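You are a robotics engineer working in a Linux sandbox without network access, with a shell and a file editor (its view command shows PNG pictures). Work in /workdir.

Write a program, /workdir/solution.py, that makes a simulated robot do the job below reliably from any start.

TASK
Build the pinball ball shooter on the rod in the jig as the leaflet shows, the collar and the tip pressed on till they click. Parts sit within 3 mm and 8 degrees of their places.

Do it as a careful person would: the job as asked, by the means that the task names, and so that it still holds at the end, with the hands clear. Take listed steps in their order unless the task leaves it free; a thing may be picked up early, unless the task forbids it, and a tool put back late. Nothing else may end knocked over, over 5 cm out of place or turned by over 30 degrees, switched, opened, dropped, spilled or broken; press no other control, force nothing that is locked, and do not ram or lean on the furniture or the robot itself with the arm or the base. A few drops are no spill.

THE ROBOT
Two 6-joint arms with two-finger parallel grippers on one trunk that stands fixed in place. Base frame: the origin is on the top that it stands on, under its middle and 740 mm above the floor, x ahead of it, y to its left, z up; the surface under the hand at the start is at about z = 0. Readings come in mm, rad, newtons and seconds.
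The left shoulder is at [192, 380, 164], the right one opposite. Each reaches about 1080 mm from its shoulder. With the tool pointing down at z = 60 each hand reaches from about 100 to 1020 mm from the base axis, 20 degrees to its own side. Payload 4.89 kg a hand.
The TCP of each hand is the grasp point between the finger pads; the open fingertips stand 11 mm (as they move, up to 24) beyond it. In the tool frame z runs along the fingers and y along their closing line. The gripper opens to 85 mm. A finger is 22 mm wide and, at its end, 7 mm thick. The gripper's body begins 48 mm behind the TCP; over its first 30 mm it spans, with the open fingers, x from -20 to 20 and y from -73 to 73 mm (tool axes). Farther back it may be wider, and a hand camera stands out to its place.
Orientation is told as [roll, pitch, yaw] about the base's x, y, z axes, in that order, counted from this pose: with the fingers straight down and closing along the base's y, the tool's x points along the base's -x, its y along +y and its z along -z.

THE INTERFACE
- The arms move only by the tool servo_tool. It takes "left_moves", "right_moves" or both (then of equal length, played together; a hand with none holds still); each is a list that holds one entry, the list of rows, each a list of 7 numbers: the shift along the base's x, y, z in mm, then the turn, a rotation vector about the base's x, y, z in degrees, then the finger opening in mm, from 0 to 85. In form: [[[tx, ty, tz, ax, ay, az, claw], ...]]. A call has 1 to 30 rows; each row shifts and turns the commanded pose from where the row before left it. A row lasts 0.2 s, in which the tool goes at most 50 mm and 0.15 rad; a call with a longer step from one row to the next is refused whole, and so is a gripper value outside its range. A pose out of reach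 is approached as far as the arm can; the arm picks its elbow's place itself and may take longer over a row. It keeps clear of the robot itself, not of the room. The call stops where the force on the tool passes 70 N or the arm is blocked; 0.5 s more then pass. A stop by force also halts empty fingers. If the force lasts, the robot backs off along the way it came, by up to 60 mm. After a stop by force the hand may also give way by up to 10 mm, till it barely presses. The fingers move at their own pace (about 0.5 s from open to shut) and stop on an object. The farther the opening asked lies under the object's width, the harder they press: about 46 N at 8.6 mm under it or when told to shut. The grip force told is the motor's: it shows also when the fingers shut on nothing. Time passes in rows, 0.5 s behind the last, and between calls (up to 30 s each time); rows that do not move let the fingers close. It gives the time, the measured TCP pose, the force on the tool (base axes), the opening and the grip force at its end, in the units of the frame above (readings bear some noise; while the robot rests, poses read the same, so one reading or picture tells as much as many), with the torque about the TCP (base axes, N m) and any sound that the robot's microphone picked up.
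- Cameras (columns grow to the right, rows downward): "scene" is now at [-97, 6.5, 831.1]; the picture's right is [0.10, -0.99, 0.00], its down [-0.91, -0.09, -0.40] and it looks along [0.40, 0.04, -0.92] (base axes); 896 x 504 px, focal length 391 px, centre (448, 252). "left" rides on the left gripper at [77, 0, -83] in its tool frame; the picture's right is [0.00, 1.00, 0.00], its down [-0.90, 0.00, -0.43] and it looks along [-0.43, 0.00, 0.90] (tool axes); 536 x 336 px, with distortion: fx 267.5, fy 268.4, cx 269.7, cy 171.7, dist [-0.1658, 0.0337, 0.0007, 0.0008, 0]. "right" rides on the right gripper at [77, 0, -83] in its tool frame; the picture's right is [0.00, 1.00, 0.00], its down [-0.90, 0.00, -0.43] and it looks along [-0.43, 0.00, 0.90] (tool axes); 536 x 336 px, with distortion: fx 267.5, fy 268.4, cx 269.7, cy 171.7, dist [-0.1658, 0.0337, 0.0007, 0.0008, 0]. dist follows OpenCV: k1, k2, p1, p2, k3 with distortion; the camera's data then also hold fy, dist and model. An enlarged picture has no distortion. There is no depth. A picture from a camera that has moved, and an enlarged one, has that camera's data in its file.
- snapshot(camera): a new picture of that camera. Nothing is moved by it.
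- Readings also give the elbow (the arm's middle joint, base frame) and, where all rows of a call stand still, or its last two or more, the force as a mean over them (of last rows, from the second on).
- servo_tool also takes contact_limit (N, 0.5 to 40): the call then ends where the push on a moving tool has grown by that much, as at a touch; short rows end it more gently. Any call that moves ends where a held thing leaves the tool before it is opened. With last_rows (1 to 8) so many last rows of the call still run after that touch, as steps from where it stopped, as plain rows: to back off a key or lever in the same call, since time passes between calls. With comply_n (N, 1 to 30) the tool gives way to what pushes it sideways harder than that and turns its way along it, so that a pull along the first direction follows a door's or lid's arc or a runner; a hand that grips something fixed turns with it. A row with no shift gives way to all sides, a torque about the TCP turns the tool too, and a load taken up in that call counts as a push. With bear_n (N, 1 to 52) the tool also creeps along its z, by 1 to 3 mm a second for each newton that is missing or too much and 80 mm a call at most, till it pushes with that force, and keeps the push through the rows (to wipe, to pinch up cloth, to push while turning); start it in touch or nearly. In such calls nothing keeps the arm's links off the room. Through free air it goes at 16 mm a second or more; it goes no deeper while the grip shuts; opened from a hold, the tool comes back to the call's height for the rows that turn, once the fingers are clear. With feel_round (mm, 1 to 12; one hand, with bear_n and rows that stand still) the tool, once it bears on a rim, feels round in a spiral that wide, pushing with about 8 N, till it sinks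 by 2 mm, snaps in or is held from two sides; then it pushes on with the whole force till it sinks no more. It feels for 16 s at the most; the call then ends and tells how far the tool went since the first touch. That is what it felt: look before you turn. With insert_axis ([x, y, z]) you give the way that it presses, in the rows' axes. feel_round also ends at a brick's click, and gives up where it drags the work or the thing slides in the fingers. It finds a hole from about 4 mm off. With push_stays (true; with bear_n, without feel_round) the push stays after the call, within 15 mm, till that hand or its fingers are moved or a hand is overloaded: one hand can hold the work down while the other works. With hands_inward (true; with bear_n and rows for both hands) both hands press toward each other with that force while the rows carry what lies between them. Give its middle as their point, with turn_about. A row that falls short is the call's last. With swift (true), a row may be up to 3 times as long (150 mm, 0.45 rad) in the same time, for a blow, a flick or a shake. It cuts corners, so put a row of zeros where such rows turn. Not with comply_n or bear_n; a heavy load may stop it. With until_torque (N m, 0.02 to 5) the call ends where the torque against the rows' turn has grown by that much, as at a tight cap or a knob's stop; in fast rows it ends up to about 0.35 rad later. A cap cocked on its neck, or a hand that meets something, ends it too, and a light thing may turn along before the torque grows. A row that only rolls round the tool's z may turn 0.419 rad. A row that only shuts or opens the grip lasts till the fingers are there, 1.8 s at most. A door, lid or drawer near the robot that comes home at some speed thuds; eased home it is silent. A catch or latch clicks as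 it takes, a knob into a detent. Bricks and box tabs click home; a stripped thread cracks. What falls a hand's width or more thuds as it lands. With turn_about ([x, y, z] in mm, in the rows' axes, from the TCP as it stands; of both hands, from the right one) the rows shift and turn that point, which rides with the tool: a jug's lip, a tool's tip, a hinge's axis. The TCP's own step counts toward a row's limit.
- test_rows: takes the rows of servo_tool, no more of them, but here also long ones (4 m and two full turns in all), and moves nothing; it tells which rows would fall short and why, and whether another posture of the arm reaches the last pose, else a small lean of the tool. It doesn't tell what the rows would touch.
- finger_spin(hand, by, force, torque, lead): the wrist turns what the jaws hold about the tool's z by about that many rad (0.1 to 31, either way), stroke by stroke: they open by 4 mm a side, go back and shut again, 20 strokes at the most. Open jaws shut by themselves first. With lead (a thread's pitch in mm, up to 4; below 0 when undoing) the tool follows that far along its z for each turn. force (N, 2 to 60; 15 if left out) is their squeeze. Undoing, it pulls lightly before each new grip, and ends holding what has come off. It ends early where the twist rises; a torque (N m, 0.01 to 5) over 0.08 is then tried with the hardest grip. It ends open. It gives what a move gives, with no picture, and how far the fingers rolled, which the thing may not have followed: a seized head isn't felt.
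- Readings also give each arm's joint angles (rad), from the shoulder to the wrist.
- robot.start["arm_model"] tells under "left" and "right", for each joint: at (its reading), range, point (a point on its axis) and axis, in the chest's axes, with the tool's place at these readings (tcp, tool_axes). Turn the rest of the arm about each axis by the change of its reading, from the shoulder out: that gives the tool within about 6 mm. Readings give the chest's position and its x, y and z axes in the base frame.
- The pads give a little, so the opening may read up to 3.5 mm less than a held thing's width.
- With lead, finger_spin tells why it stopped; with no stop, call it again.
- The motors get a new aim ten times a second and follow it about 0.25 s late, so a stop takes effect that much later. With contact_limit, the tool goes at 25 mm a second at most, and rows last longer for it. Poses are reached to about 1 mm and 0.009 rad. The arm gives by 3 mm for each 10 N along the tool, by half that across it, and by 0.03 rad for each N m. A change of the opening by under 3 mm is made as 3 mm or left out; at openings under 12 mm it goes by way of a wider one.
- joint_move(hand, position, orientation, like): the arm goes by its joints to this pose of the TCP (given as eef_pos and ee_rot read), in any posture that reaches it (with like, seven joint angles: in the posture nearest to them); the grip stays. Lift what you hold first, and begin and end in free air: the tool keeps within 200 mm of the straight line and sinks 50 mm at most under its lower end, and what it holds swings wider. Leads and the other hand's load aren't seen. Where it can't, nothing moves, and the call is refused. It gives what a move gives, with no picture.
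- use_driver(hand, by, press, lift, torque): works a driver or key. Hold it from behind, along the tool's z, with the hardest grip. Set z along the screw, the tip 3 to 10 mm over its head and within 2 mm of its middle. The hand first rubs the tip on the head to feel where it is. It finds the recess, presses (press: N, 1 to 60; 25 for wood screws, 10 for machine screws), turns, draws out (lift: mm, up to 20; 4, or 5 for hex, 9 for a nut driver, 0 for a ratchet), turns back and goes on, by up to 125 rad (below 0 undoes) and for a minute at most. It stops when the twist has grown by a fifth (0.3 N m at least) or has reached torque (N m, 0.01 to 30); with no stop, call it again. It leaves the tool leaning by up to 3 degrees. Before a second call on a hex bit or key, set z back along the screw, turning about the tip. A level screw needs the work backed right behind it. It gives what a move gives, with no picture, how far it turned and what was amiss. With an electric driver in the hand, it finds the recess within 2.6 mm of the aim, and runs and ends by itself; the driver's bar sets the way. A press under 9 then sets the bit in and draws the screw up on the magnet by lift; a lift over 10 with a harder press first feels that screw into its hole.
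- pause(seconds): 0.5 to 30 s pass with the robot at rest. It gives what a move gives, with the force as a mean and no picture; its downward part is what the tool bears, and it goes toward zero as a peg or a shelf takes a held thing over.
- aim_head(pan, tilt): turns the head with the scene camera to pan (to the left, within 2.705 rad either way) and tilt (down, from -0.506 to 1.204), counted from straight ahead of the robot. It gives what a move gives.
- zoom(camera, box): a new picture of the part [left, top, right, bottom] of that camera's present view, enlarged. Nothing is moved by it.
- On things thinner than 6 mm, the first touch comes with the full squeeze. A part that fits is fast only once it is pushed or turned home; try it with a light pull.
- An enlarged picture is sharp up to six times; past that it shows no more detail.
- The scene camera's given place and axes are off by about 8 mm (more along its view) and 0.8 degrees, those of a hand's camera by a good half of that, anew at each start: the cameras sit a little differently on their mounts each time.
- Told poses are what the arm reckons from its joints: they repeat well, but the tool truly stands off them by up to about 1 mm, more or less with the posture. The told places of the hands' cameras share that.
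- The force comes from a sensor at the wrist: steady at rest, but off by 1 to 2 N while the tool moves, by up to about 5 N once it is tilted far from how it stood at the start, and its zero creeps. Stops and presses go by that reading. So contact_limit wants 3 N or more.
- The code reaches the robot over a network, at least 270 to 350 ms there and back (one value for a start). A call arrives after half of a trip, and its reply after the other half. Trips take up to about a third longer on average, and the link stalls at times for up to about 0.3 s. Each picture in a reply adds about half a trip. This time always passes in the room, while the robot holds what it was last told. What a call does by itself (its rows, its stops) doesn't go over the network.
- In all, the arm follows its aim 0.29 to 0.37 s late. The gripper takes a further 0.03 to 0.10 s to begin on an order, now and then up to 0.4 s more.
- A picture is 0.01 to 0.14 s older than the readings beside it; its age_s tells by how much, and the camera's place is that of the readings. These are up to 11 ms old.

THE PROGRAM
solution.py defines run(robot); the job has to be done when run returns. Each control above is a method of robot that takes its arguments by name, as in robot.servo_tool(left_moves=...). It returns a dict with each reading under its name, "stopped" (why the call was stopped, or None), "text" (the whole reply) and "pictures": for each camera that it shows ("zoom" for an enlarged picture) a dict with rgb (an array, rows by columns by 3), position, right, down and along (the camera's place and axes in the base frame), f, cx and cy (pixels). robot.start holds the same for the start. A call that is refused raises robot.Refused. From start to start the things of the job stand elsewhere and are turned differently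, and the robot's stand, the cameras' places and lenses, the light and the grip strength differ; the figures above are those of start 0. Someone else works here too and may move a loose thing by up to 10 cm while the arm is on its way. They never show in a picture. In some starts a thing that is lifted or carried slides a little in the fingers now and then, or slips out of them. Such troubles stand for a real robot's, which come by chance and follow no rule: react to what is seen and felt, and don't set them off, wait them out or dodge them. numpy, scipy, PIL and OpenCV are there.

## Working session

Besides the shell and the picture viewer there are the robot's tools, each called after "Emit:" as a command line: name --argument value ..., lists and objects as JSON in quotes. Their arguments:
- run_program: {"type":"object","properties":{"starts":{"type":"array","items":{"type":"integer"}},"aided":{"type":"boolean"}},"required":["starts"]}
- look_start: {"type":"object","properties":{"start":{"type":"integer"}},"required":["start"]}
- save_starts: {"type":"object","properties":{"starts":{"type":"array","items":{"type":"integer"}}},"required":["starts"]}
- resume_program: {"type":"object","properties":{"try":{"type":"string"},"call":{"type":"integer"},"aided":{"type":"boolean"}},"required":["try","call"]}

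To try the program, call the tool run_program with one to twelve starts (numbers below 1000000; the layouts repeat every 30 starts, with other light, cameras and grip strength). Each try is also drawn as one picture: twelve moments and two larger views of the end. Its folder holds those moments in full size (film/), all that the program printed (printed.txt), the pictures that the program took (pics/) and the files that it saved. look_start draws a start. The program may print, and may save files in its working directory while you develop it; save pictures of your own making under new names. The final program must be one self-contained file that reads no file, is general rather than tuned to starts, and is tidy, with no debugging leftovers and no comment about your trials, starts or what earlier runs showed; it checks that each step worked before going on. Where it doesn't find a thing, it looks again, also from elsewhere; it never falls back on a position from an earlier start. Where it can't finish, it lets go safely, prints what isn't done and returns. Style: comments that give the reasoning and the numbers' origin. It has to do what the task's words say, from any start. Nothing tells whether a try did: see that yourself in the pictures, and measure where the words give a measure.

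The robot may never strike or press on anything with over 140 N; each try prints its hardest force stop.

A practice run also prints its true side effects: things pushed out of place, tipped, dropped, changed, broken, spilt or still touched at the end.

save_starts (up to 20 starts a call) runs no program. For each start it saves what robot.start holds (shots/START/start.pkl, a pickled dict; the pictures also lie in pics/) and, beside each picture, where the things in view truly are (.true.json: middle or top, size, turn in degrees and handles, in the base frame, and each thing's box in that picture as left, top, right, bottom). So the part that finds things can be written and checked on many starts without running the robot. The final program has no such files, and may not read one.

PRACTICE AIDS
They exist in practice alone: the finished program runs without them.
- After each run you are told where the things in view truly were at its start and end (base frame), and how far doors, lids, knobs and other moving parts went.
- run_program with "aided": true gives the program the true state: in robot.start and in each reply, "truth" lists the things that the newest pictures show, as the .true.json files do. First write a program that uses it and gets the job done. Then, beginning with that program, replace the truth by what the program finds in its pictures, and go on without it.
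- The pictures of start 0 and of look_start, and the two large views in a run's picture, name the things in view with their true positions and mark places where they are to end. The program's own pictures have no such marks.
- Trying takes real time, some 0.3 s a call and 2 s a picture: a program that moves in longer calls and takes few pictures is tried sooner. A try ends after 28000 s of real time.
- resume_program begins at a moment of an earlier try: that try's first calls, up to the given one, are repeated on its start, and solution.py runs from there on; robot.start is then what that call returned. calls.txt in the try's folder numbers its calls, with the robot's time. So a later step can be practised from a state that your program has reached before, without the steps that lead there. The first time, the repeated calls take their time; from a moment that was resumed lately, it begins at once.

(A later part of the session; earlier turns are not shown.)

```bash
cd /workdir && cat dev/p3_*.py dev/p4_*.py
```

```text
# --------------------------------------------------------------------------------------
# Moving the arms
# --------------------------------------------------------------------------------------
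class Setback(Exception):
    """A step went wrong in a way that a fresh look and another try may mend."""


class DeadEnd(Exception):
    """A step can't be done, however often it is tried."""


def step_between(a, b):
    return np.r_[b.at - a.at, Rotation.from_matrix(b.axes @ a.axes.T).as_rotvec(degrees=True)]


def stride(step):
    """A step's length, with the turn counted so that a row's two limits (50 mm, 0.15 rad) agree."""
    return max(np.linalg.norm(step[:3]), 5.9 * np.linalg.norm(step[3:]))


class Arms:
    REST = np.zeros(6)

    def __init__(self, robot, room):
        self.robot, self.room, self.readings = robot, room, {}
        self.claw = dict.fromkeys(HANDS, 85.0)      # the opening that each hand was last told
        self.trails = {hand: deque(maxlen=12) for hand in HANDS}    # the postures that it came by
        self.clicks = 0
        self.note(robot.start)

    def note(self, reply):
        self.readings.update(reply)
        self.clicks += sum(line.startswith("heard") and ("snap" in line or "click" in line)
                           for line in reply["text"].splitlines())
        for hand in HANDS:
            self.room.joints[hand] = np.delete(self.readings[f"{hand}_joint angles"], 2)

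    def tool(self, hand):
        return Pose(np.array(self.readings[f"{hand}_eef_pos"], float),
                    Rotation.from_euler("xyz", self.readings[f"{hand}_ee_rot"]).as_matrix() @ TOOL_DOWN)

    def force(self, hand):
        return np.array(self.readings[f"{hand}_wrist_force"], float)

    def opening(self, hand):
        return self.readings[f"{hand}_opening"]

    def play(self, hand, steps, **options):
        """Runs the steps, a row each. True if a touch that was asked for ended them."""
        for first in range(0, len(steps), 30):
            rows = [[*map(float, step), float(self.claw[hand])] for step in steps[first:first + 30]]
            try:
                reply = self.robot.servo_tool(**{f"{hand}_moves": [rows]}, **options)
            except self.robot.Refused as refusal:
                raise Setback(f"a move was refused: {refusal}") from refusal
            self.note(reply)
            if reply["stopped"]:
                if "as was asked" in reply["text"]:
                    return True
                raise Setback(f"a move was stopped: {reply['stopped']}")
        return False

    def line(self, hand, goal, pace=30.0, **options):
        """Straight to a tool pose, at `pace` mm a row. Steps count from the measured pose, so
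        the half millimetre by which the arm falls short doesn't add up."""
        step = step_between(self.tool(hand), goal)
        count = max(int(np.ceil(stride(step) / pace)), 1)
        return self.play(hand, [step / count] * count + [self.REST], **options)

    def shift(self, hand, by, pace=30.0, **options):
        return self.line(hand, self.tool(hand).shifted(by), pace, **options)

    def fingers(self, hand, opening):
        if opening != self.claw[hand] or abs(opening - self.opening(hand)) > 3:
            self.claw[hand] = opening
            self.play(hand, [self.REST])
        return self.opening(hand)

    def would_reach(self, hand, way, goals):
        """Asks the robot, which has its own rules for keeping clear of itself, whether it would
        get to the last of the poses `way` and on to each of `goals`."""
        way = way[::-(len(way) // 24 + 1)][::-1]
        poses = [self.tool(hand), *way, *goals]
        rows = [[*map(float, step_between(a, b)), float(self.claw[hand])] for a, b in zip(poses, poses[1:])]
        try:
            text = self.robot.test_rows(**{f"{hand}_moves": [rows]})["text"]
        except self.robot.Refused:
            return False
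        short = re.findall(r"\d+", text.partition("fall short:")[2].partition("(")[0])
        return all(int(row) < len(way) for row in short)

    def go(self, hand, goal, load=0.0, then=()):
        """To a posture, round whatever is in the way; slowly where things are near. False, with
        nothing moved, if there is no way there and on to the tool poses `then`."""
        way = self.room.route(hand, goal, self.opening(hand), load)
        if way is None:
            return False
        stations, steps = [self.tool(hand)], []
        for a, b in zip(way, way[1:]):
            path = self.room.between(a, b, 0.008)
            poses = [Pose(*pose) for pose in zip(*forward(hand, path)[:2])]
            paces = np.clip(self.room.clearances(hand, path, self.opening(hand))[0].min(axis=1), 20, 45)
            for pose, after, pace in zip(poses, poses[1:] + [None], paces):
                if after is None or stride(step_between(stations[-1], after)) > pace:
                    steps.append(step_between(stations[-1], pose))
                    stations.append(pose)
            steps.append(self.REST)
        if not self.would_reach(hand, stations[1:], then):
            return False
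        self.trails[hand].extend(way[:-1])
        self.play(hand, steps)
        if self.short_of(hand, stations[-1]) > 15:
            raise Setback("the arm didn't get where it was sent")
        return True

    def reach(self, hand, tool, load=0.0, then=()):
        return self.go(hand, inverse(hand, tool.at, tool.axes)[0], load, then)

    def park(self, hand):
        """Folds the arm away. From a corner with no direct way out it first goes back the way it came."""
        trail = list(self.trails[hand])
        while not self.go(hand, self.room.parks[hand]):
            if not trail:
                raise Setback(f"there is no way to park the {hand} arm")
            self.go(hand, trail.pop())
        self.fingers(hand, 85)

    def short_of(self, hand, tool):
        return stride(step_between(self.tool(hand), tool))


# --------------------------------------------------------------------------------------
# Taking pictures. Only the hand cameras are used: they can go where the view is free, and
# their mounting error can be measured against the jig.
# --------------------------------------------------------------------------------------
SURVEY_RAY = np.array([0.0, -0.17, 0.985])      # camera axes: 10 degrees up, clear of the fingers
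GRIP_RAY = np.array([0.0, 0.216, 0.976])        # between the fingers, as a held part is seen
FAINT_EDGE = 0.035      # change of brightness per pixel that counts half; the grain gives a third of it


def sample(image, pixels):
    """The image between its pixels, for a two-dimensional array of them; 0 outside."""
    return cv2.remap(image, pixels.real.astype(np.float32), pixels.imag.astype(np.float32), cv2.INTER_LINEAR)


def told_pose(picture):
    return Pose(np.array(picture["position"], float),
                Rotation.from_matrix(np.array([picture[key] for key in ("right", "down", "along")]).T).as_matrix())


class View:
    """An enlarged (hence undistorted) picture. Pixels are complex numbers, column + i row."""

    def __init__(self, picture, tool, mount):
        self.tool, self.camera = tool, tool @ mount
        self.focal, self.centre = picture["f"], complex(picture["cx"] - 0.5, picture["cy"] - 0.5)
        self.rgb = cv2.GaussianBlur(np.asarray(picture["rgb"], np.float32), (0, 0), 1.0)
        red, _, blue = np.moveaxis(self.rgb, 2, 0)
        self.warmth = (red - blue) / (red + blue + 20)
        self.shade = np.log(self.rgb.mean(axis=2) + 10)
        # Slopes of the logarithm don't depend on the light. Squaring them as complex numbers
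        # makes an edge look the same whichever side is the brighter, which on metal changes.
        logs = np.log(self.rgb + 15)
        slopes = (cv2.Sobel(logs, -1, 1, 0) + 1j * cv2.Sobel(logs, -1, 0, 1)) / 8
        field = np.mean(slopes**2, axis=2) / (np.mean(np.abs(slopes) ** 2, axis=2) + FAINT_EDGE**2)
        self.fields = {0: np.dstack([field.real, field.imag]).astype(np.float32)}
        self.busy = np.abs(field).astype(np.float32)

    def edges(self, pixels, blur):
        """Strength (up to 1) and doubled direction of the edges, spread over `blur` pixels."""
        blur = round(blur * 2) / 2
        if blur not in self.fields:
            self.fields[blur] = cv2.GaussianBlur(self.fields[0], (0, 0), blur)
        return sample(self.fields[blur], pixels) @ [1, 1j]

    def project(self, points):
        x, y, depth = np.moveaxis((points - self.camera.at) @ self.camera.axes, -1, 0)
        return self.centre + self.focal * (x + 1j * y) / np.maximum(depth, 1)

    def inside(self, pixels, margin=0):
        rows, columns = self.rgb.shape[:2]
        return ((pixels.real >= margin) & (pixels.real < columns - 1 - margin)
                & (pixels.imag >= margin) & (pixels.imag < rows - 1 - margin))

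    def scale(self, point):
        """Pixels per mm at a point."""
        return self.focal / ((point - self.camera.at) @ self.camera.axes[:, 2])


class Eyes:
    def __init__(self, robot, arms):
        self.robot, self.arms, self.room = robot, arms, arms.room
        self.lenses = {hand: robot.start["pictures"][hand] for hand in HANDS}
        self.mounts = {hand: arms.tool(hand).inverted() @ told_pose(self.lenses[hand]) for hand in HANDS}

    def camera(self, hand):
        return self.arms.tool(hand) @ self.mounts[hand]

    def picture(self, hand, point=None, height=None):
        """Enlarged so that `height` mm round the point fill the picture; without one, all of it."""
        lens = self.lenses[hand]
        size = np.array(lens["rgb"].shape[1::-1], float)
        middle, half = size / 2, size / 2
        if point is not None:
            x, y, depth = self.camera(hand).inverted().place(point)
            square = (x * x + y * y) / depth**2
            bend = 1 + lens["dist"][0] * square + lens["dist"][1] * square**2
            half = half * np.clip(lens["f"] * height / depth / size[1], 1 / 6, 1)
            middle = np.clip([lens["cx"], lens["cy"]] + lens["f"] * bend * np.array([x, y]) / depth, half, size - half)
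        reply = self.robot.zoom(camera=hand, box=[float(edge) for edge in (*(middle - half), *(middle + half))])
        return View(reply["pictures"]["zoom"], self.arms.tool(hand), self.mounts[hand])

    def viewpoints(self, hand, point, distance, slants, ray, ignore, unlike):
        """Free postures that see the point along `ray`, slanted by so many degrees from straight
        above (either way). Those come first that are turned well away from the views `unlike`,
        then those of the earlier slants, then the nearer ones."""
        ray = CAMERA_AXES @ ray
        plumb = np.arctan2(-ray[0], ray[2])
        options = [(attitude(azimuth, plumb + np.radians(sign * slant)), rank) for rank, slant in enumerate(slants)
                   for sign in ((1, -1) if slant else (1,)) for azimuth in AZIMUTHS[::2]]
        axes, ranks = map(np.array, zip(*options))
        eyes = point - distance * axes @ ray
        joints = inverse(hand, eyes - axes @ self.mounts[hand].at, axes)
        free = self.room.clearances(hand, joints, 85)[0].min(axis=1) > 25
        free[free] = self.room.in_sight(hand, joints[free], eyes[free], point, ignore)
        costs = (np.linalg.norm(joints - self.room.joints[hand], axis=1) + 2 * ranks
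                 + 12 * np.maximum(1.5 - angles_between(axes, [view.tool.axes for view in unlike]), 0))
        return joints[free][np.argsort(costs[free])]

    def face(self, hand, point, distance, slants, ignore=(), unlike=(), ray=SURVEY_RAY):
        """Goes to the best viewpoint in reach, if there is one, and opens the fingers out of the view.
        If there is no way to any, the arm may be in a corner, so it tries anew from its park."""
        postures = self.viewpoints(hand, point, distance, slants, ray, ignore, unlike)[:6]
        for anew in (False, True) if len(postures) else ():
            if anew:
                self.arms.park(hand)
            if any(self.arms.go(hand, posture) for posture in postures):
                self.arms.fingers(hand, 85)
                return True
        return False

    def look(self, hand, point, height, distance, slants, ignore=(), unlike=()):
        """A picture of the point from a viewpoint of that kind, or None if there is none."""
        if self.face(hand, point, distance, slants, ignore, unlike):
            return self.picture(hand, point, height)
        return None
```

```bash
cd /workdir && cat dev/p5_*.py
```

```text
# --------------------------------------------------------------------------------------
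# Recognising things: their edges are projected into a picture, for many trial poses at
# once, and compared with the edges that the picture shows.
# --------------------------------------------------------------------------------------
def loop(size, height, face=0, outer=True, rounding=None, centre=(0, 0), weight=1.0, count=24):
    """A level circle (`size` is its radius) or rounded rectangle (`size` is length and width).
    It shows if the face it borders does (1 upward, -1 downward), or its outer wall does.
    A row for each point: the point, the tangent, two normals."""
    half = np.array(size) / 2 if rounding else np.array([size, size])
    rounding = rounding or size
    angles = np.radians(np.arange(0.5, 361))
    curve = (rounding * np.exp(1j * angles) + (half[0] - rounding) * np.sign(np.cos(angles))
             + 1j * (half[1] - rounding) * np.sign(np.sin(angles)) + complex(*centre))
    arc = np.r_[0, np.cumsum(np.abs(np.diff(curve)))]
    along = (np.arange(count) + 0.5) * arc[-1] / count
    flat, ahead = (np.interp(along + step, arc, curve)[:, None] for step in (0, 0.01))
    tangents = (ahead - flat) / np.abs(ahead - flat)
    points, tangents = (np.hstack([c.real, c.imag, 0 * c.real]) for c in (flat, tangents))
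    return np.stack([points + height * UP, tangents * weight * arc[-1] / count,
                     0 * points + face * UP, outer * np.cross(tangents, UP)], axis=1)


@dataclass
class Shape:
    loops: list
    walls: tuple = ()       # (radius, from, to) of upright cylinders, whose outline depends on the view

    def __post_init__(self):
        self.rows = np.concatenate(self.loops)

    def outline(self, view, at, axes):
        """Pixels and pixel tangents of the edges for n poses; hidden edges have no length."""
        eye = np.einsum("ni,nij->nj", view.camera.at - at, axes)
        points, tangents = self.rows[:, 0], self.rows[:, 1]
        facing = np.maximum(*(eye @ normals.T - np.sum(points * normals, axis=1)
                              for normals in (self.rows[:, 2], self.rows[:, 3])))
        points, tangents = [points + 0 * eye[:, None]], [tangents * (facing > 0)[..., None]]
        for radius, low, high in self.walls:
            flat = eye[:, :1] + 1j * eye[:, 1:2]
            beside = np.maximum(np.abs(flat), radius)
            rims = radius * flat / beside * np.exp(np.array([1j, -1j]) * np.arccos(radius / beside))
            for height in low + (np.arange(8) + 0.5) / 8 * (high - low):
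                points.append(np.dstack([rims.real, rims.imag, 0 * rims.real + height]))
                tangents.append(0 * points[-1] + (beside > radius)[..., None] * (high - low) / 8 * UP)
        points, tangents = (np.concatenate(rows, axis=1) @ axes.transpose(0, 2, 1) for rows in (points, tangents))
        pixels = view.project(points + at[:, None])
        return pixels, (view.project(points + at[:, None] + 0.01 * tangents) - pixels) * 100

    def match(self, view, at, axes, blur=0.0):
        """The share of the outline that lies on like edges, from -1 to 1, for n poses."""
        pixels, tangents = self.outline(view, at, axes)
        lengths = np.abs(tangents) + 1e-9
        agreement = -np.real(view.edges(pixels, blur) * np.conj(tangents) ** 2) / lengths
        return agreement.sum(axis=1) / lengths.sum(axis=1)


class Sheet(Shape):
    """Printed lines run beside a leaflet's edges, so only a step up to white counts here."""

    def match(self, view, at, axes, blur=0.0):
        pixels, tangents = self.outline(view, at, axes)
        inward = -1j * tangents / (np.abs(tangents) + 1e-9) * (1.5 + blur)
        steps = sample(view.shade, pixels + inward) - sample(view.shade, pixels - inward)
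        return np.mean(np.clip(steps / 0.4, -1, 1) * view.inside(pixels, 3 + blur), axis=1)


def coil_shape(part, end, middle, wire):
    """A spring, with the radii of its wire's centre line. Rings stand for the turns, which
    match at any phase."""
    ends = [loop(end + side * wire / 2, height, face, outer=side > 0) for side in (-1, 1)
            for height, face in ((part.length - wire / 2, 1), (wire / 2, -1))]
    turns = [loop(end + (middle - end) * np.sin(np.pi * share), share * part.length, weight=0.6, count=12)
             for share in np.arange(1, 7) / 7]
    belly = [loop(middle + 0.3, part.length / 2, face, outer=False, weight=0.6) for face in (-1, 1) if middle > end]
    return Shape(ends + turns + belly)


# All sizes are measured in enlarged pictures. The jig shows its outline, the rod's knob and two screws.
SCREWS = 43.0       # from the jig's middle
GROOVE = 15.0       # from the tip's open end
SHAPES = {
    JIG: Shape([loop(JIG_SIZE[:2], JIG_SIZE[2], 1, rounding=4, count=72), loop(15.5, 29, 1),
                *(loop(3.8, 28.3, 1, centre=(0, side * SCREWS), count=12) for side in (-1, 1))]),
    BLOCK: Shape([loop(BLOCK_SIZE[:2], BLOCK_SIZE[2], 1, rounding=1, count=72)]),
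    SHORT_SPRING: coil_shape(SHORT_SPRING, 6.6, 7.9, 1.3),
    LONG_SPRING: coil_shape(LONG_SPRING, 6.1, 6.1, 1.2),
    HOUSING: Shape([loop(FLANGE[:2], FLANGE[2], 1, rounding=12, count=48),
                    loop(FLANGE[:2], 0, -1, outer=False, rounding=12, count=48), loop(5.5, 0, -1, outer=False),
                    loop(9.25, 45, 1, weight=1.5), loop(5.5, 45, 1, outer=False, weight=2),
                    *(loop(3.4, 5.5, 1, centre=(side * 20, 0), count=12) for side in (-1, 1))], ((9.25, 5, 45),)),
    COLLAR: Shape([loop(8.8, 10, 1), loop(8.8, 0, -1), loop(4.3, 10, 1, outer=False), loop(4.3, 0, -1, outer=False)],
                  ((9.0, 0, 10),)),
    TIP: Shape([loop(7.7, 0, -1), loop(4.2, 0, -1, outer=False), loop(8.0, GROOVE), loop(5.75, 22, 1),
                loop(8.0, 19, 1, weight=0.2)], ((8.0, 0.5, 19),))}
SHEET = Sheet([loop((305, 420), 0, 1, outer=False, rounding=1, centre=(152.5, 0), count=120)])
# Points of the jig that can be told sharply, and how far off a fit of its outline may leave them.
LANDMARKS = (*(([0, side * SCREWS, 28.3], Shape([loop(3.8, 0, 1)]), 2.5) for side in (-1, 1)),
             ([0, 0, ROD_TOP], Shape([loop(2.75, 0, 1, weight=2), loop(4.0, -1.2, 1)]), 7.0))
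# About three quarters of the match that each thing gives in a poor picture. Springs give
# least, since rings are a rough likeness of their turns.
LEAST_MATCH = {JIG: 0.6, BLOCK: 0.6, SHORT_SPRING: 0.43, HOUSING: 0.42, LONG_SPRING: 0.33, COLLAR: 0.55, TIP: 0.5}
LEVEL = np.eye(3)[:2]


def slides(directions, reach):
    return [np.r_[reach * np.asarray(direction, float), 0, 0, 0] for direction in directions]


def spin(degrees):
    return [np.r_[0, 0, 0, np.radians(degrees) * UP]]


def settle(view, shape, pose, freedoms, pivot=None, finest=0.25):
    """The best pose within reach of `pose` and its match. Each freedom is a shift and a turn about
    the pivot that may be applied either way. A grid over them all is halved round its best
    point, on ever sharper edges, till its steps are under `finest` pixels."""
    pivot = pose.at if pivot is None else pivot
    freedoms = np.array(freedoms)

    def poses(shares):
        twists = shares @ freedoms
        turns = turn(twists[:, 3:])
        return pivot + twists[:, :3] + turns @ (pose.at - pivot), turns @ pose.axes

    pixels = shape.outline(view, *poses(np.eye(len(freedoms) + 1)[:, 1:] * 0.1))[0]
    spans = 10 * np.sqrt(np.mean(np.abs(pixels[1:] - pixels[0]) ** 2, axis=1)) + 1e-6
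    step = max(3.0, (np.prod(2 * spans + 3) / 2500) ** (1 / len(spans)))
    best, counts = np.zeros(len(spans)), np.ceil(spans / step)
    while step > finest / 2:
        grid = np.stack(np.meshgrid(*(np.arange(-n, n + 1) for n in counts)), -1).reshape(-1, len(spans))
        shares = np.clip(best + grid * step / spans, -1, 1)
        best = shares[np.argmax(shape.match(view, *poses(shares), max(step / 2, 1)))]
        step, counts = step / 2, [2] * len(spans)
    at, axes = poses(best[None])
    return Pose(at[0], axes[0]), shape.match(view, at, axes)[0]


def refit(view, part, pose, reach, degrees):
    """The thing slid and turned on its support till it matches best."""
    turns = spin(degrees) if part in (JIG, BLOCK, HOUSING) or not pose.upright else []
    return settle(view, SHAPES[part], pose, slides(LEVEL, reach) + turns, middle_of(part, pose))


def right_colour(view, part, pose):
    """Tells the round things apart. Wood and brass are warm; the grey table isn't, nor is steel
    unless it mirrors wood. The tip is white, and springs are all edges."""
    pixels, tangents = SHAPES[part].outline(view, pose.at[None], pose.axes[None])
    hull = cv2.convexHull(np.round(pixels[tangents != 0][:, None].view(float)).astype(np.int32))
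    outside = cv2.fillConvexPoly(np.ones(view.shade.shape, np.uint8), hull, 0)
    beyond = cv2.distanceTransform(outside, cv2.DIST_L2, 3) / view.scale(middle_of(part, pose))
    body, band = outside == 0, (beyond > 2) & (beyond < 6)
    if not (body.any() and band.any()):
        return False
    warmth = np.percentile(view.warmth[body], 85)
    if part in (JIG, BLOCK, COLLAR):
        return warmth > 0.15 or np.percentile(view.rgb[body], 70) > 225     # glare leaves no colour
    if part is TIP:
        return np.median(view.warmth[body]) < 0.2 and np.median(view.shade[body]) > np.median(view.shade[band]) + 0.1
    on_wood = ground_of(part, pose)[2] > 5
    return (warmth < 0.3 or on_wood) and (part is HOUSING or view.busy[body].mean() > 0.45)


def groove_depth(view, pose):
    """By how much the darkest line round the tip, about where its groove should be, is darker
    than the wall 1 mm to either side: 0.03 or more for the groove, next to nothing elsewhere."""
    toward = bearing(pose.inverted().place(view.camera.at))
    arc = TIP.radius * np.array([heading(toward + angle) for angle in np.linspace(-0.9, 0.9, 25)])
    heights = GROOVE + np.linspace(-2.25, 2.25, 19)
    shades = sample(view.shade, view.project(pose.place(arc + heights[:, None, None] * UP))).mean(axis=1)
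    return np.max(np.minimum(shades[:-8], shades[8:]) - shades[4:-4])


def recognise(view, part, guess, reach):
    """A resting thing's pose near `guess`, and its merit: over 1 if the picture shows it there.
    A lying tip is tried both ways round: its chamfer and its groove tell the closed end."""
    pose, match = refit(view, part, guess, reach, 15)
    if part is TIP and not pose.upright:
        fits = (pose, match), refit(view, part, swung(part, guess, np.pi), reach, 15)
        pose, match = max(fits, key=lambda fit: fit[1] + 3 * max(groove_depth(view, fit[0]), 0))
    return pose, match / LEAST_MATCH[part]


def rests(part, fallen=False):
    """The ways in which a thing may rest over the origin, each a list of poses at all turns. The
    tip is laid out on its side and the rest upright, but a part that has fallen may be either way."""
    count = {JIG: 18, BLOCK: 30, HOUSING: 12}.get(part, 1)
    yaws = {HOUSING: AZIMUTHS[::2], TIP: AZIMUTHS[::2], LONG_SPRING: AZIMUTHS[:24]}.get(part, AZIMUTHS[:24:2])
    upright = [standing(np.zeros(3), yaw) for yaw in np.arange(count) * np.pi / count]
    on_its_side = [lying(part, np.zeros(3), yaw, edge) for yaw in yaws for edge in range(1 + (part is HOUSING))]
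    return [upright, on_its_side] if fallen else [on_its_side if part is TIP else upright]


def scan(view, part, poses, spots, step):
    """Four different fits, as (pose, merit) and the best first, of the poses on a grid of `step` mm."""
    blur = step / 2 * view.scale(spots.mean(axis=0))
    matches = np.array([SHAPES[part].match(view, spots + pose.at, np.tile(pose.axes, (len(spots), 1, 1)), blur)
                        for pose in poses])
    fits = []
    for _ in range(4):
        which, where = np.unravel_index(np.argmax(matches), matches.shape)
        fits.append(recognise(view, part, poses[which].shifted(spots[where]), step + 1))
        alike = angles_between(np.array([pose.axes for pose in poses]), poses[which].axes) < 0.6
        matches[np.ix_(alike, np.linalg.norm(spots - spots[where], axis=1) < 0.7 * part.radius)] = -1
    return sorted(fits, key=lambda fit: -fit[1])


def blobs(view, points, shown):
    """Those of a grid of points at which edges of many directions crowd together, the clearest
    first. Parts give 0.4 or more, a box's corner about 0.3 and a straight edge nothing."""
    pixels, spread = view.project(points), round(6 * view.scale(points[shown].mean(axis=0)))
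    crowd = (sample(cv2.GaussianBlur(view.busy, (0, 0), spread), pixels) - np.abs(view.edges(pixels, spread))) * shown
    peaks = (crowd == ndimage.maximum_filter(crowd, 5)) & (crowd > 0.27)
    return points[peaks][np.argsort(-crowd[peaks])]


def jig_leads(view):
    """Scans a wide view where there is wood with bare table round it, which rules out the
    wood-coloured floor."""
    spots = np.mgrid[-300:1000:6, -1000:1000:6, 0:1].reshape(3, -1).T.astype(float)
    spots = spots[view.inside(view.project(spots), 8)][:32000]      # cv2.remap takes no more rows
    ring = np.array([heading(azimuth) for azimuth in AZIMUTHS[::4]])
    wood, table = (np.median(sample(view.warmth, view.project(spots[:, None] + radius * ring + JIG.length * UP)), 1)
                   for radius in (26, 80))
    spots = spots[(wood > 0.15) & (wood - table > 0.12)]
    fits = scan(view, JIG, *rests(JIG), spots, 6) if len(spots) else []
    return [pose for pose, merit in fits if merit > 0.7]


def fit_jig(view, guess, reach, degrees):
    """The jig as the picture shows it. It may leave the table along the line of sight, which
    takes up the error of a camera that isn't calibrated yet."""
    pose, _ = refit(view, JIG, guess, reach, degrees)
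    return settle(view, SHAPES[JIG], pose, slides(LEVEL, 3) + slides([unit(view.camera.at - pose.at)], 16) + spin(2))


def fit_leaflet(view, jig):
    """The leaflet stands somewhere behind the jig, roughly faces it and leans back by 30 degrees."""
    guesses = [jig @ Pose(np.array([150.0, side, 1]), turn([0, np.radians(30 - 90), 0])) for side in (-200, 0, 200)]
    freedoms = slides([jig.axes[:, 0]], 70) + slides([jig.axes[:, 1]], 110) + spin(30)
    return max((settle(view, SHEET, guess, freedoms) for guess in guesses), key=lambda fit: fit[1])


def sightings(view, jig):
    """The landmarks that the view shows: (view, place on the jig, pixel)."""
    pose, match = fit_jig(view, jig, 25, 6)
    found = []
    for point, shape, reach in LANDMARKS if match > 0.4 else ():
        mark, match = settle(view, shape, standing(pose.place(point)), slides(LEVEL, reach), finest=0.1)
        if match > 0.4 and view.inside(view.project(mark.at), 12):
            found.append((view, point, view.project(mark.at)))
    return found


def adjust(seen, mount, jig):
    """The camera's mount and the jig's pose that explain the sightings best, and their misses in
    mm. Seen with the hand turned several ways, an error of the mount goes round with the hand,
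    while one of the jig stays."""
    def unpack(x):
        return mount @ Pose(x[:3], turn(x[3:6] / 600)), jig @ standing([x[6], x[7], 0], x[8] / 100)

    def misses(x):
        trial_mount, trial_jig = unpack(x)
        result = []
        for view, point, pixel in seen:
            view.camera, place = view.tool @ trial_mount, trial_jig.place(point)
            result.append((view.project(place) - pixel) / view.scale(place))
        return np.array(result)

    # Misses count against the 0.3 mm noise of the told poses, and changes of the mount against
    # its stated error: 4 mm across the view, more along it, and half a degree.
    best = optimize.least_squares(lambda x: np.r_[misses(x).view(float) / 0.3, x[:6] / [4, 4, 10, 5, 5, 5]],
                                  np.zeros(9), loss="soft_l1").x
    return *unpack(best), np.abs(misses(best))
```

```bash
cd /workdir && cat dev/p6_*.py
```

```text
# --------------------------------------------------------------------------------------
# Finding out where things are
# --------------------------------------------------------------------------------------
CELL = 7.5
# The table round the jig, up to the other work beside it, in the jig's frame.
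CELLS = np.moveaxis(np.mgrid[-300:301:CELL, -435:436:CELL, 0:1][..., 0], 0, -1)
ON_JIG = ("jig", "rod", "stack")
TILE = 420.0        # height of a picture for searching; the smallest part is 14 pixels wide in it


def frame_height(thing):
    """The height of a picture, in mm, that shows the thing with room to spare."""
    return {JIG: 170, BLOCK: 200, HOUSING: 90, LONG_SPRING: 100}.get(thing, 60)


@dataclass
class Lead:
    """What something in a picture may be."""
    thing: Part
    pose: Pose
    merit: float = 1.0

    @property
    def middle(self):
        return middle_of(self.thing, self.pose)


def best_first(leads):
    return sorted(leads, key=lambda lead: -lead.merit)


class Bench:
    """Keeps the room's solids and the things' places in step with what the cameras show."""

    def __init__(self, robot):
        self.room = Room()
        self.arms = Arms(robot, self.room)
        self.eyes = Eyes(robot, self.arms)
        self.places = {}        # the poses of the loose things that have been found
        self.jigs = {}          # the jig's pose as each calibrated hand reckons it
        self.planner = None

    @property
    def hand(self):
        return self.planner.hand

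    @property
    def jig(self):
        return self.planner.jig

    def find_jig(self):
        """Both hands rise, which frees the view, and look round from up there. Till the jig shows
        where the leaflets are, the hands stay above their height."""
        self.room.solids["unseen"] = half_space(280 * UP, UP)
        pans = {hand: self.room.joints[hand][0] for hand in HANDS}
        for hand in HANDS:
            self.arms.go(hand, np.array([pans[hand], *FOLDED[:4], self.room.joints[hand][5]]))
        for swing, quarter, hand in product((0, 0.8, -0.8), (0, 1, -1, 2), HANDS):
            # The camera looks past the fingers, first toward the table in front of the trunk.
            pan = pans[hand] + swing
            aim = bearing(([250, 0, 0] - self.arms.tool(hand).at) * MIRROR[hand]) + quarter * np.pi / 2
            if not self.arms.go(hand, np.array([pan, *FOLDED[:4], np.clip(wrap(pan - aim), -2.9, 2.9)])):
                continue
            for lead in jig_leads(self.eyes.picture(hand)):
                view = self.eyes.picture(hand, lead.place(JIG.length * UP), frame_height(JIG))
                pose, match = fit_jig(view, lead, 12, 10)
                if match > LEAST_MATCH[JIG] and right_colour(view, JIG, pose):
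                    del self.room.solids["unseen"]
                    ray = view.camera.at - pose.at
                    return standing(pose.at - ray * pose.at[2] / ray[2], wrap(bearing(pose.axes[:, 0]), np.pi))
        raise DeadEnd("the jig is nowhere to be seen")

    def take_stock(self):
        """Finds the jig and the leaflet, and makes ready the hand that reaches the rod best."""
        jig = self.find_jig()
        furnish(self.room, jig)
        # Till the leaflet has been seen, a box stands for all the places where it may be.
        self.room.solids["unseen leaflet"] = slab(jig.place([260, 0, 135]), [340, 1000, 270], bearing(jig.axes[:, 0]))
        hand = min(HANDS, key=lambda hand: abs(np.linalg.norm(SHOULDER * MIRROR[hand] - jig.at) - 560))
        self.planner = Planner(self.room, jig, other(hand))
        self.planner.choose_parks()
        self.use(hand)
        self.find_leaflet()

    def find_leaflet(self):
        views, aim = [], self.jig.place([140, 0, 60])
        for _ in range(4):
            view = self.eyes.look(self.hand, aim, 700, 540, (10, 20, 30), ON_JIG, views)
            if view is None:
                return
            sheet, match = fit_leaflet(view, self.jig)
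            if match > 0.55:
                self.room.solids["leaflet"] = easel(sheet.at * [1, 1, 0], bearing(sheet.axes[:, 0]))
                del self.room.solids["unseen leaflet"]
                return
            views, aim = [*views, view], sheet.place([70, 0, 0])

    def use(self, hand):
        if hand != self.hand:
            self.arms.park(self.hand)
            self.planner.hand = hand
        if hand not in self.jigs:
            self.calibrate(hand)
        self.planner.jig = self.jigs[hand]
        furnish(self.room, self.jig)

    def calibrate(self, hand):
        """Looks down the rod with the hand turned three or more ways, leaning as it will when it
        brings a part, so that the errors of that posture go into the jig's pose."""
        views, seen, mount = [], [], self.eyes.mounts[hand]
        for _ in range(7):
            if not self.eyes.face(hand, self.jig.place(ROD_TOP * UP), 175, (0, 8), ON_JIG, views, GRIP_RAY):
                break
            views.append(self.eyes.picture(hand, self.jig.place(JIG.length * UP), 130))
            seen += sightings(views[-1], self.jig)
            if len(seen) >= 8:
                better, jig, misses = adjust(seen, mount, self.jig)
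                if np.sum(misses < 0.8) >= 8:
                    self.eyes.mounts[hand], self.jigs[hand] = better, jig
                    return
        raise Setback("the pictures of the jig don't agree")

    def place(self, thing, pose):
        self.places[thing] = pose
        self.room.solids[thing.name] = solid_of(thing, pose)
        if thing is BLOCK:
            self.room.solids["pegs"] = pegs_of(pose)

    def forget(self, thing):
        self.room.solids.pop(thing.name, None)
        if thing is BLOCK:
            self.room.solids.pop("pegs", None)
        return self.places.pop(thing, None)

    def supported(self, spots):
        """The spots, raised onto the block or the jig where they lie within these."""
        heights = [thing.length * (self.room.solids[thing.name](spots + 5 * UP) <= 0)
                   for thing in (JIG, BLOCK) if thing.name in self.room.solids]
        return spots + np.max(heights, axis=0)[..., None] * UP

    def vacant(self, points, margin):
        solids = [solid for name, solid in self.room.solids.items() if name not in ("table", "jig", "block", "pegs")]
        return np.min([solid(points) for solid in solids + ARM_BASES], axis=0) > margin

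    def confirm(self, leads):
        """Takes that one of rival leads which a nearer look bears out best. It is slanted, which
        tells heights, and spares metal the glare. If it bears out none, one from another side may."""
        leads = [lead for lead in leads if lead.thing not in self.places and self.vacant(lead.middle, 3)]
        views, fits = [], []
        for _ in range(2):
            if fits or not (leads and self.eyes.face(self.hand, leads[0].middle, 330, (35, 25, 45, 12, 0), unlike=views)):
                break
            for lead in leads:
                views.append(self.eyes.picture(self.hand, lead.middle, frame_height(lead.thing)))
                fit = Lead(lead.thing, *recognise(views[-1], lead.thing, lead.pose, 6))
                if fit.merit > 1 and right_colour(views[-1], fit.thing, fit.pose):
                    fits.append(fit)
        for fit in best_first(fits)[:1]:
            self.place(fit.thing, fit.pose)

    def readings(self, blob, parts, fallen):
        """Enlarges a blob, and tells what it may be: each part, resting each way, that matches there."""
        view, leads = self.eyes.picture(self.hand, blob, 115), []
        spots = self.supported(blob * [1, 1, 0] + np.mgrid[-75:76:2.5, -75:76:2.5, 0:1].reshape(3, -1).T)
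        spots = spots[self.vacant(spots + 8 * UP, 2)]
        for part, poses in [(part, poses) for part in parts for poses in rests(part, fallen)]:
            apart = np.abs(view.project(spots + middle_of(part, poses[0])) - view.project(blob)) / view.scale(blob)
            near = spots[apart < part.length / 2 + part.radius]
            for pose, merit in scan(view, part, poses, near, 2.5)[:1] if len(near) else ():
                if merit > 0.9 and right_colour(view, part, pose):
                    leads.append(Lead(part, pose, merit))
        return best_first(leads)[:4]

    def sweep(self, things, around, slants, fallen=False):
        """Looks over the table tile by tile, from `around` outward, till the things are found.
        What is hidden or lies at a tile's edge is left to another one."""
        cells = self.jig.place(CELLS)
        points, edge = self.supported(cells) + 8 * UP, 60 if BLOCK in things else 25
        wanted = np.exp(-np.linalg.norm(cells - around, axis=2) / 250) * self.vacant(points, 4)
        for _ in range(14):
            things = [thing for thing in things if thing not in self.places]
            if not things or not wanted.any():
                return
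            gain = ndimage.uniform_filter(wanted, int(0.7 * TILE / CELL), mode="constant") * (wanted > 0)
            target = points[np.unravel_index(np.argmax(gain), gain.shape)]
            view = self.eyes.look(self.hand, target, TILE, 500, slants)
            shown = np.zeros(wanted.shape, bool)
            if view:
                shown = view.inside(view.project(points), edge) & self.vacant(points, 0) & (wanted > 0)
                shown[shown] = self.room.in_sight(self.hand, self.room.joints[self.hand], view.camera.at, points[shown])
            wanted[shown | (np.linalg.norm(points - target, axis=2) < 30)] = 0
            if not shown.any():
                continue
            if BLOCK in things:
                rivals = [[Lead(BLOCK, *fit)] for fit in scan(view, BLOCK, *rests(BLOCK), cells[shown], CELL) if fit[1] > 0.7]
            else:
                rivals = [self.readings(blob, things, fallen) for blob in blobs(view, points, shown)[:16]]
            for leads in sorted(filter(None, rivals), key=lambda leads: -leads[0].merit):
                self.confirm(leads)

    def survey(self, parts, around, fallen):
        """Checks the places that are known and looks for the rest: from nearly above, then at a
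        slant, then with the other hand. The block comes first, since parts may stand on it."""
        for lead in [Lead(thing, self.forget(thing)) for thing in (BLOCK, *PARTS) if thing in self.places]:
            self.confirm([lead])
        for switch, slants in ((False, (15, 0, 30, 45)), (False, (35, 45, 20)), (True, (15, 0, 30, 45))):
            if all(part in self.places for part in parts):
                return
            if switch:
                self.use(other(self.hand))
            self.sweep([BLOCK], around, slants)
            self.sweep(parts, around, slants, fallen)
            fallen = True
```

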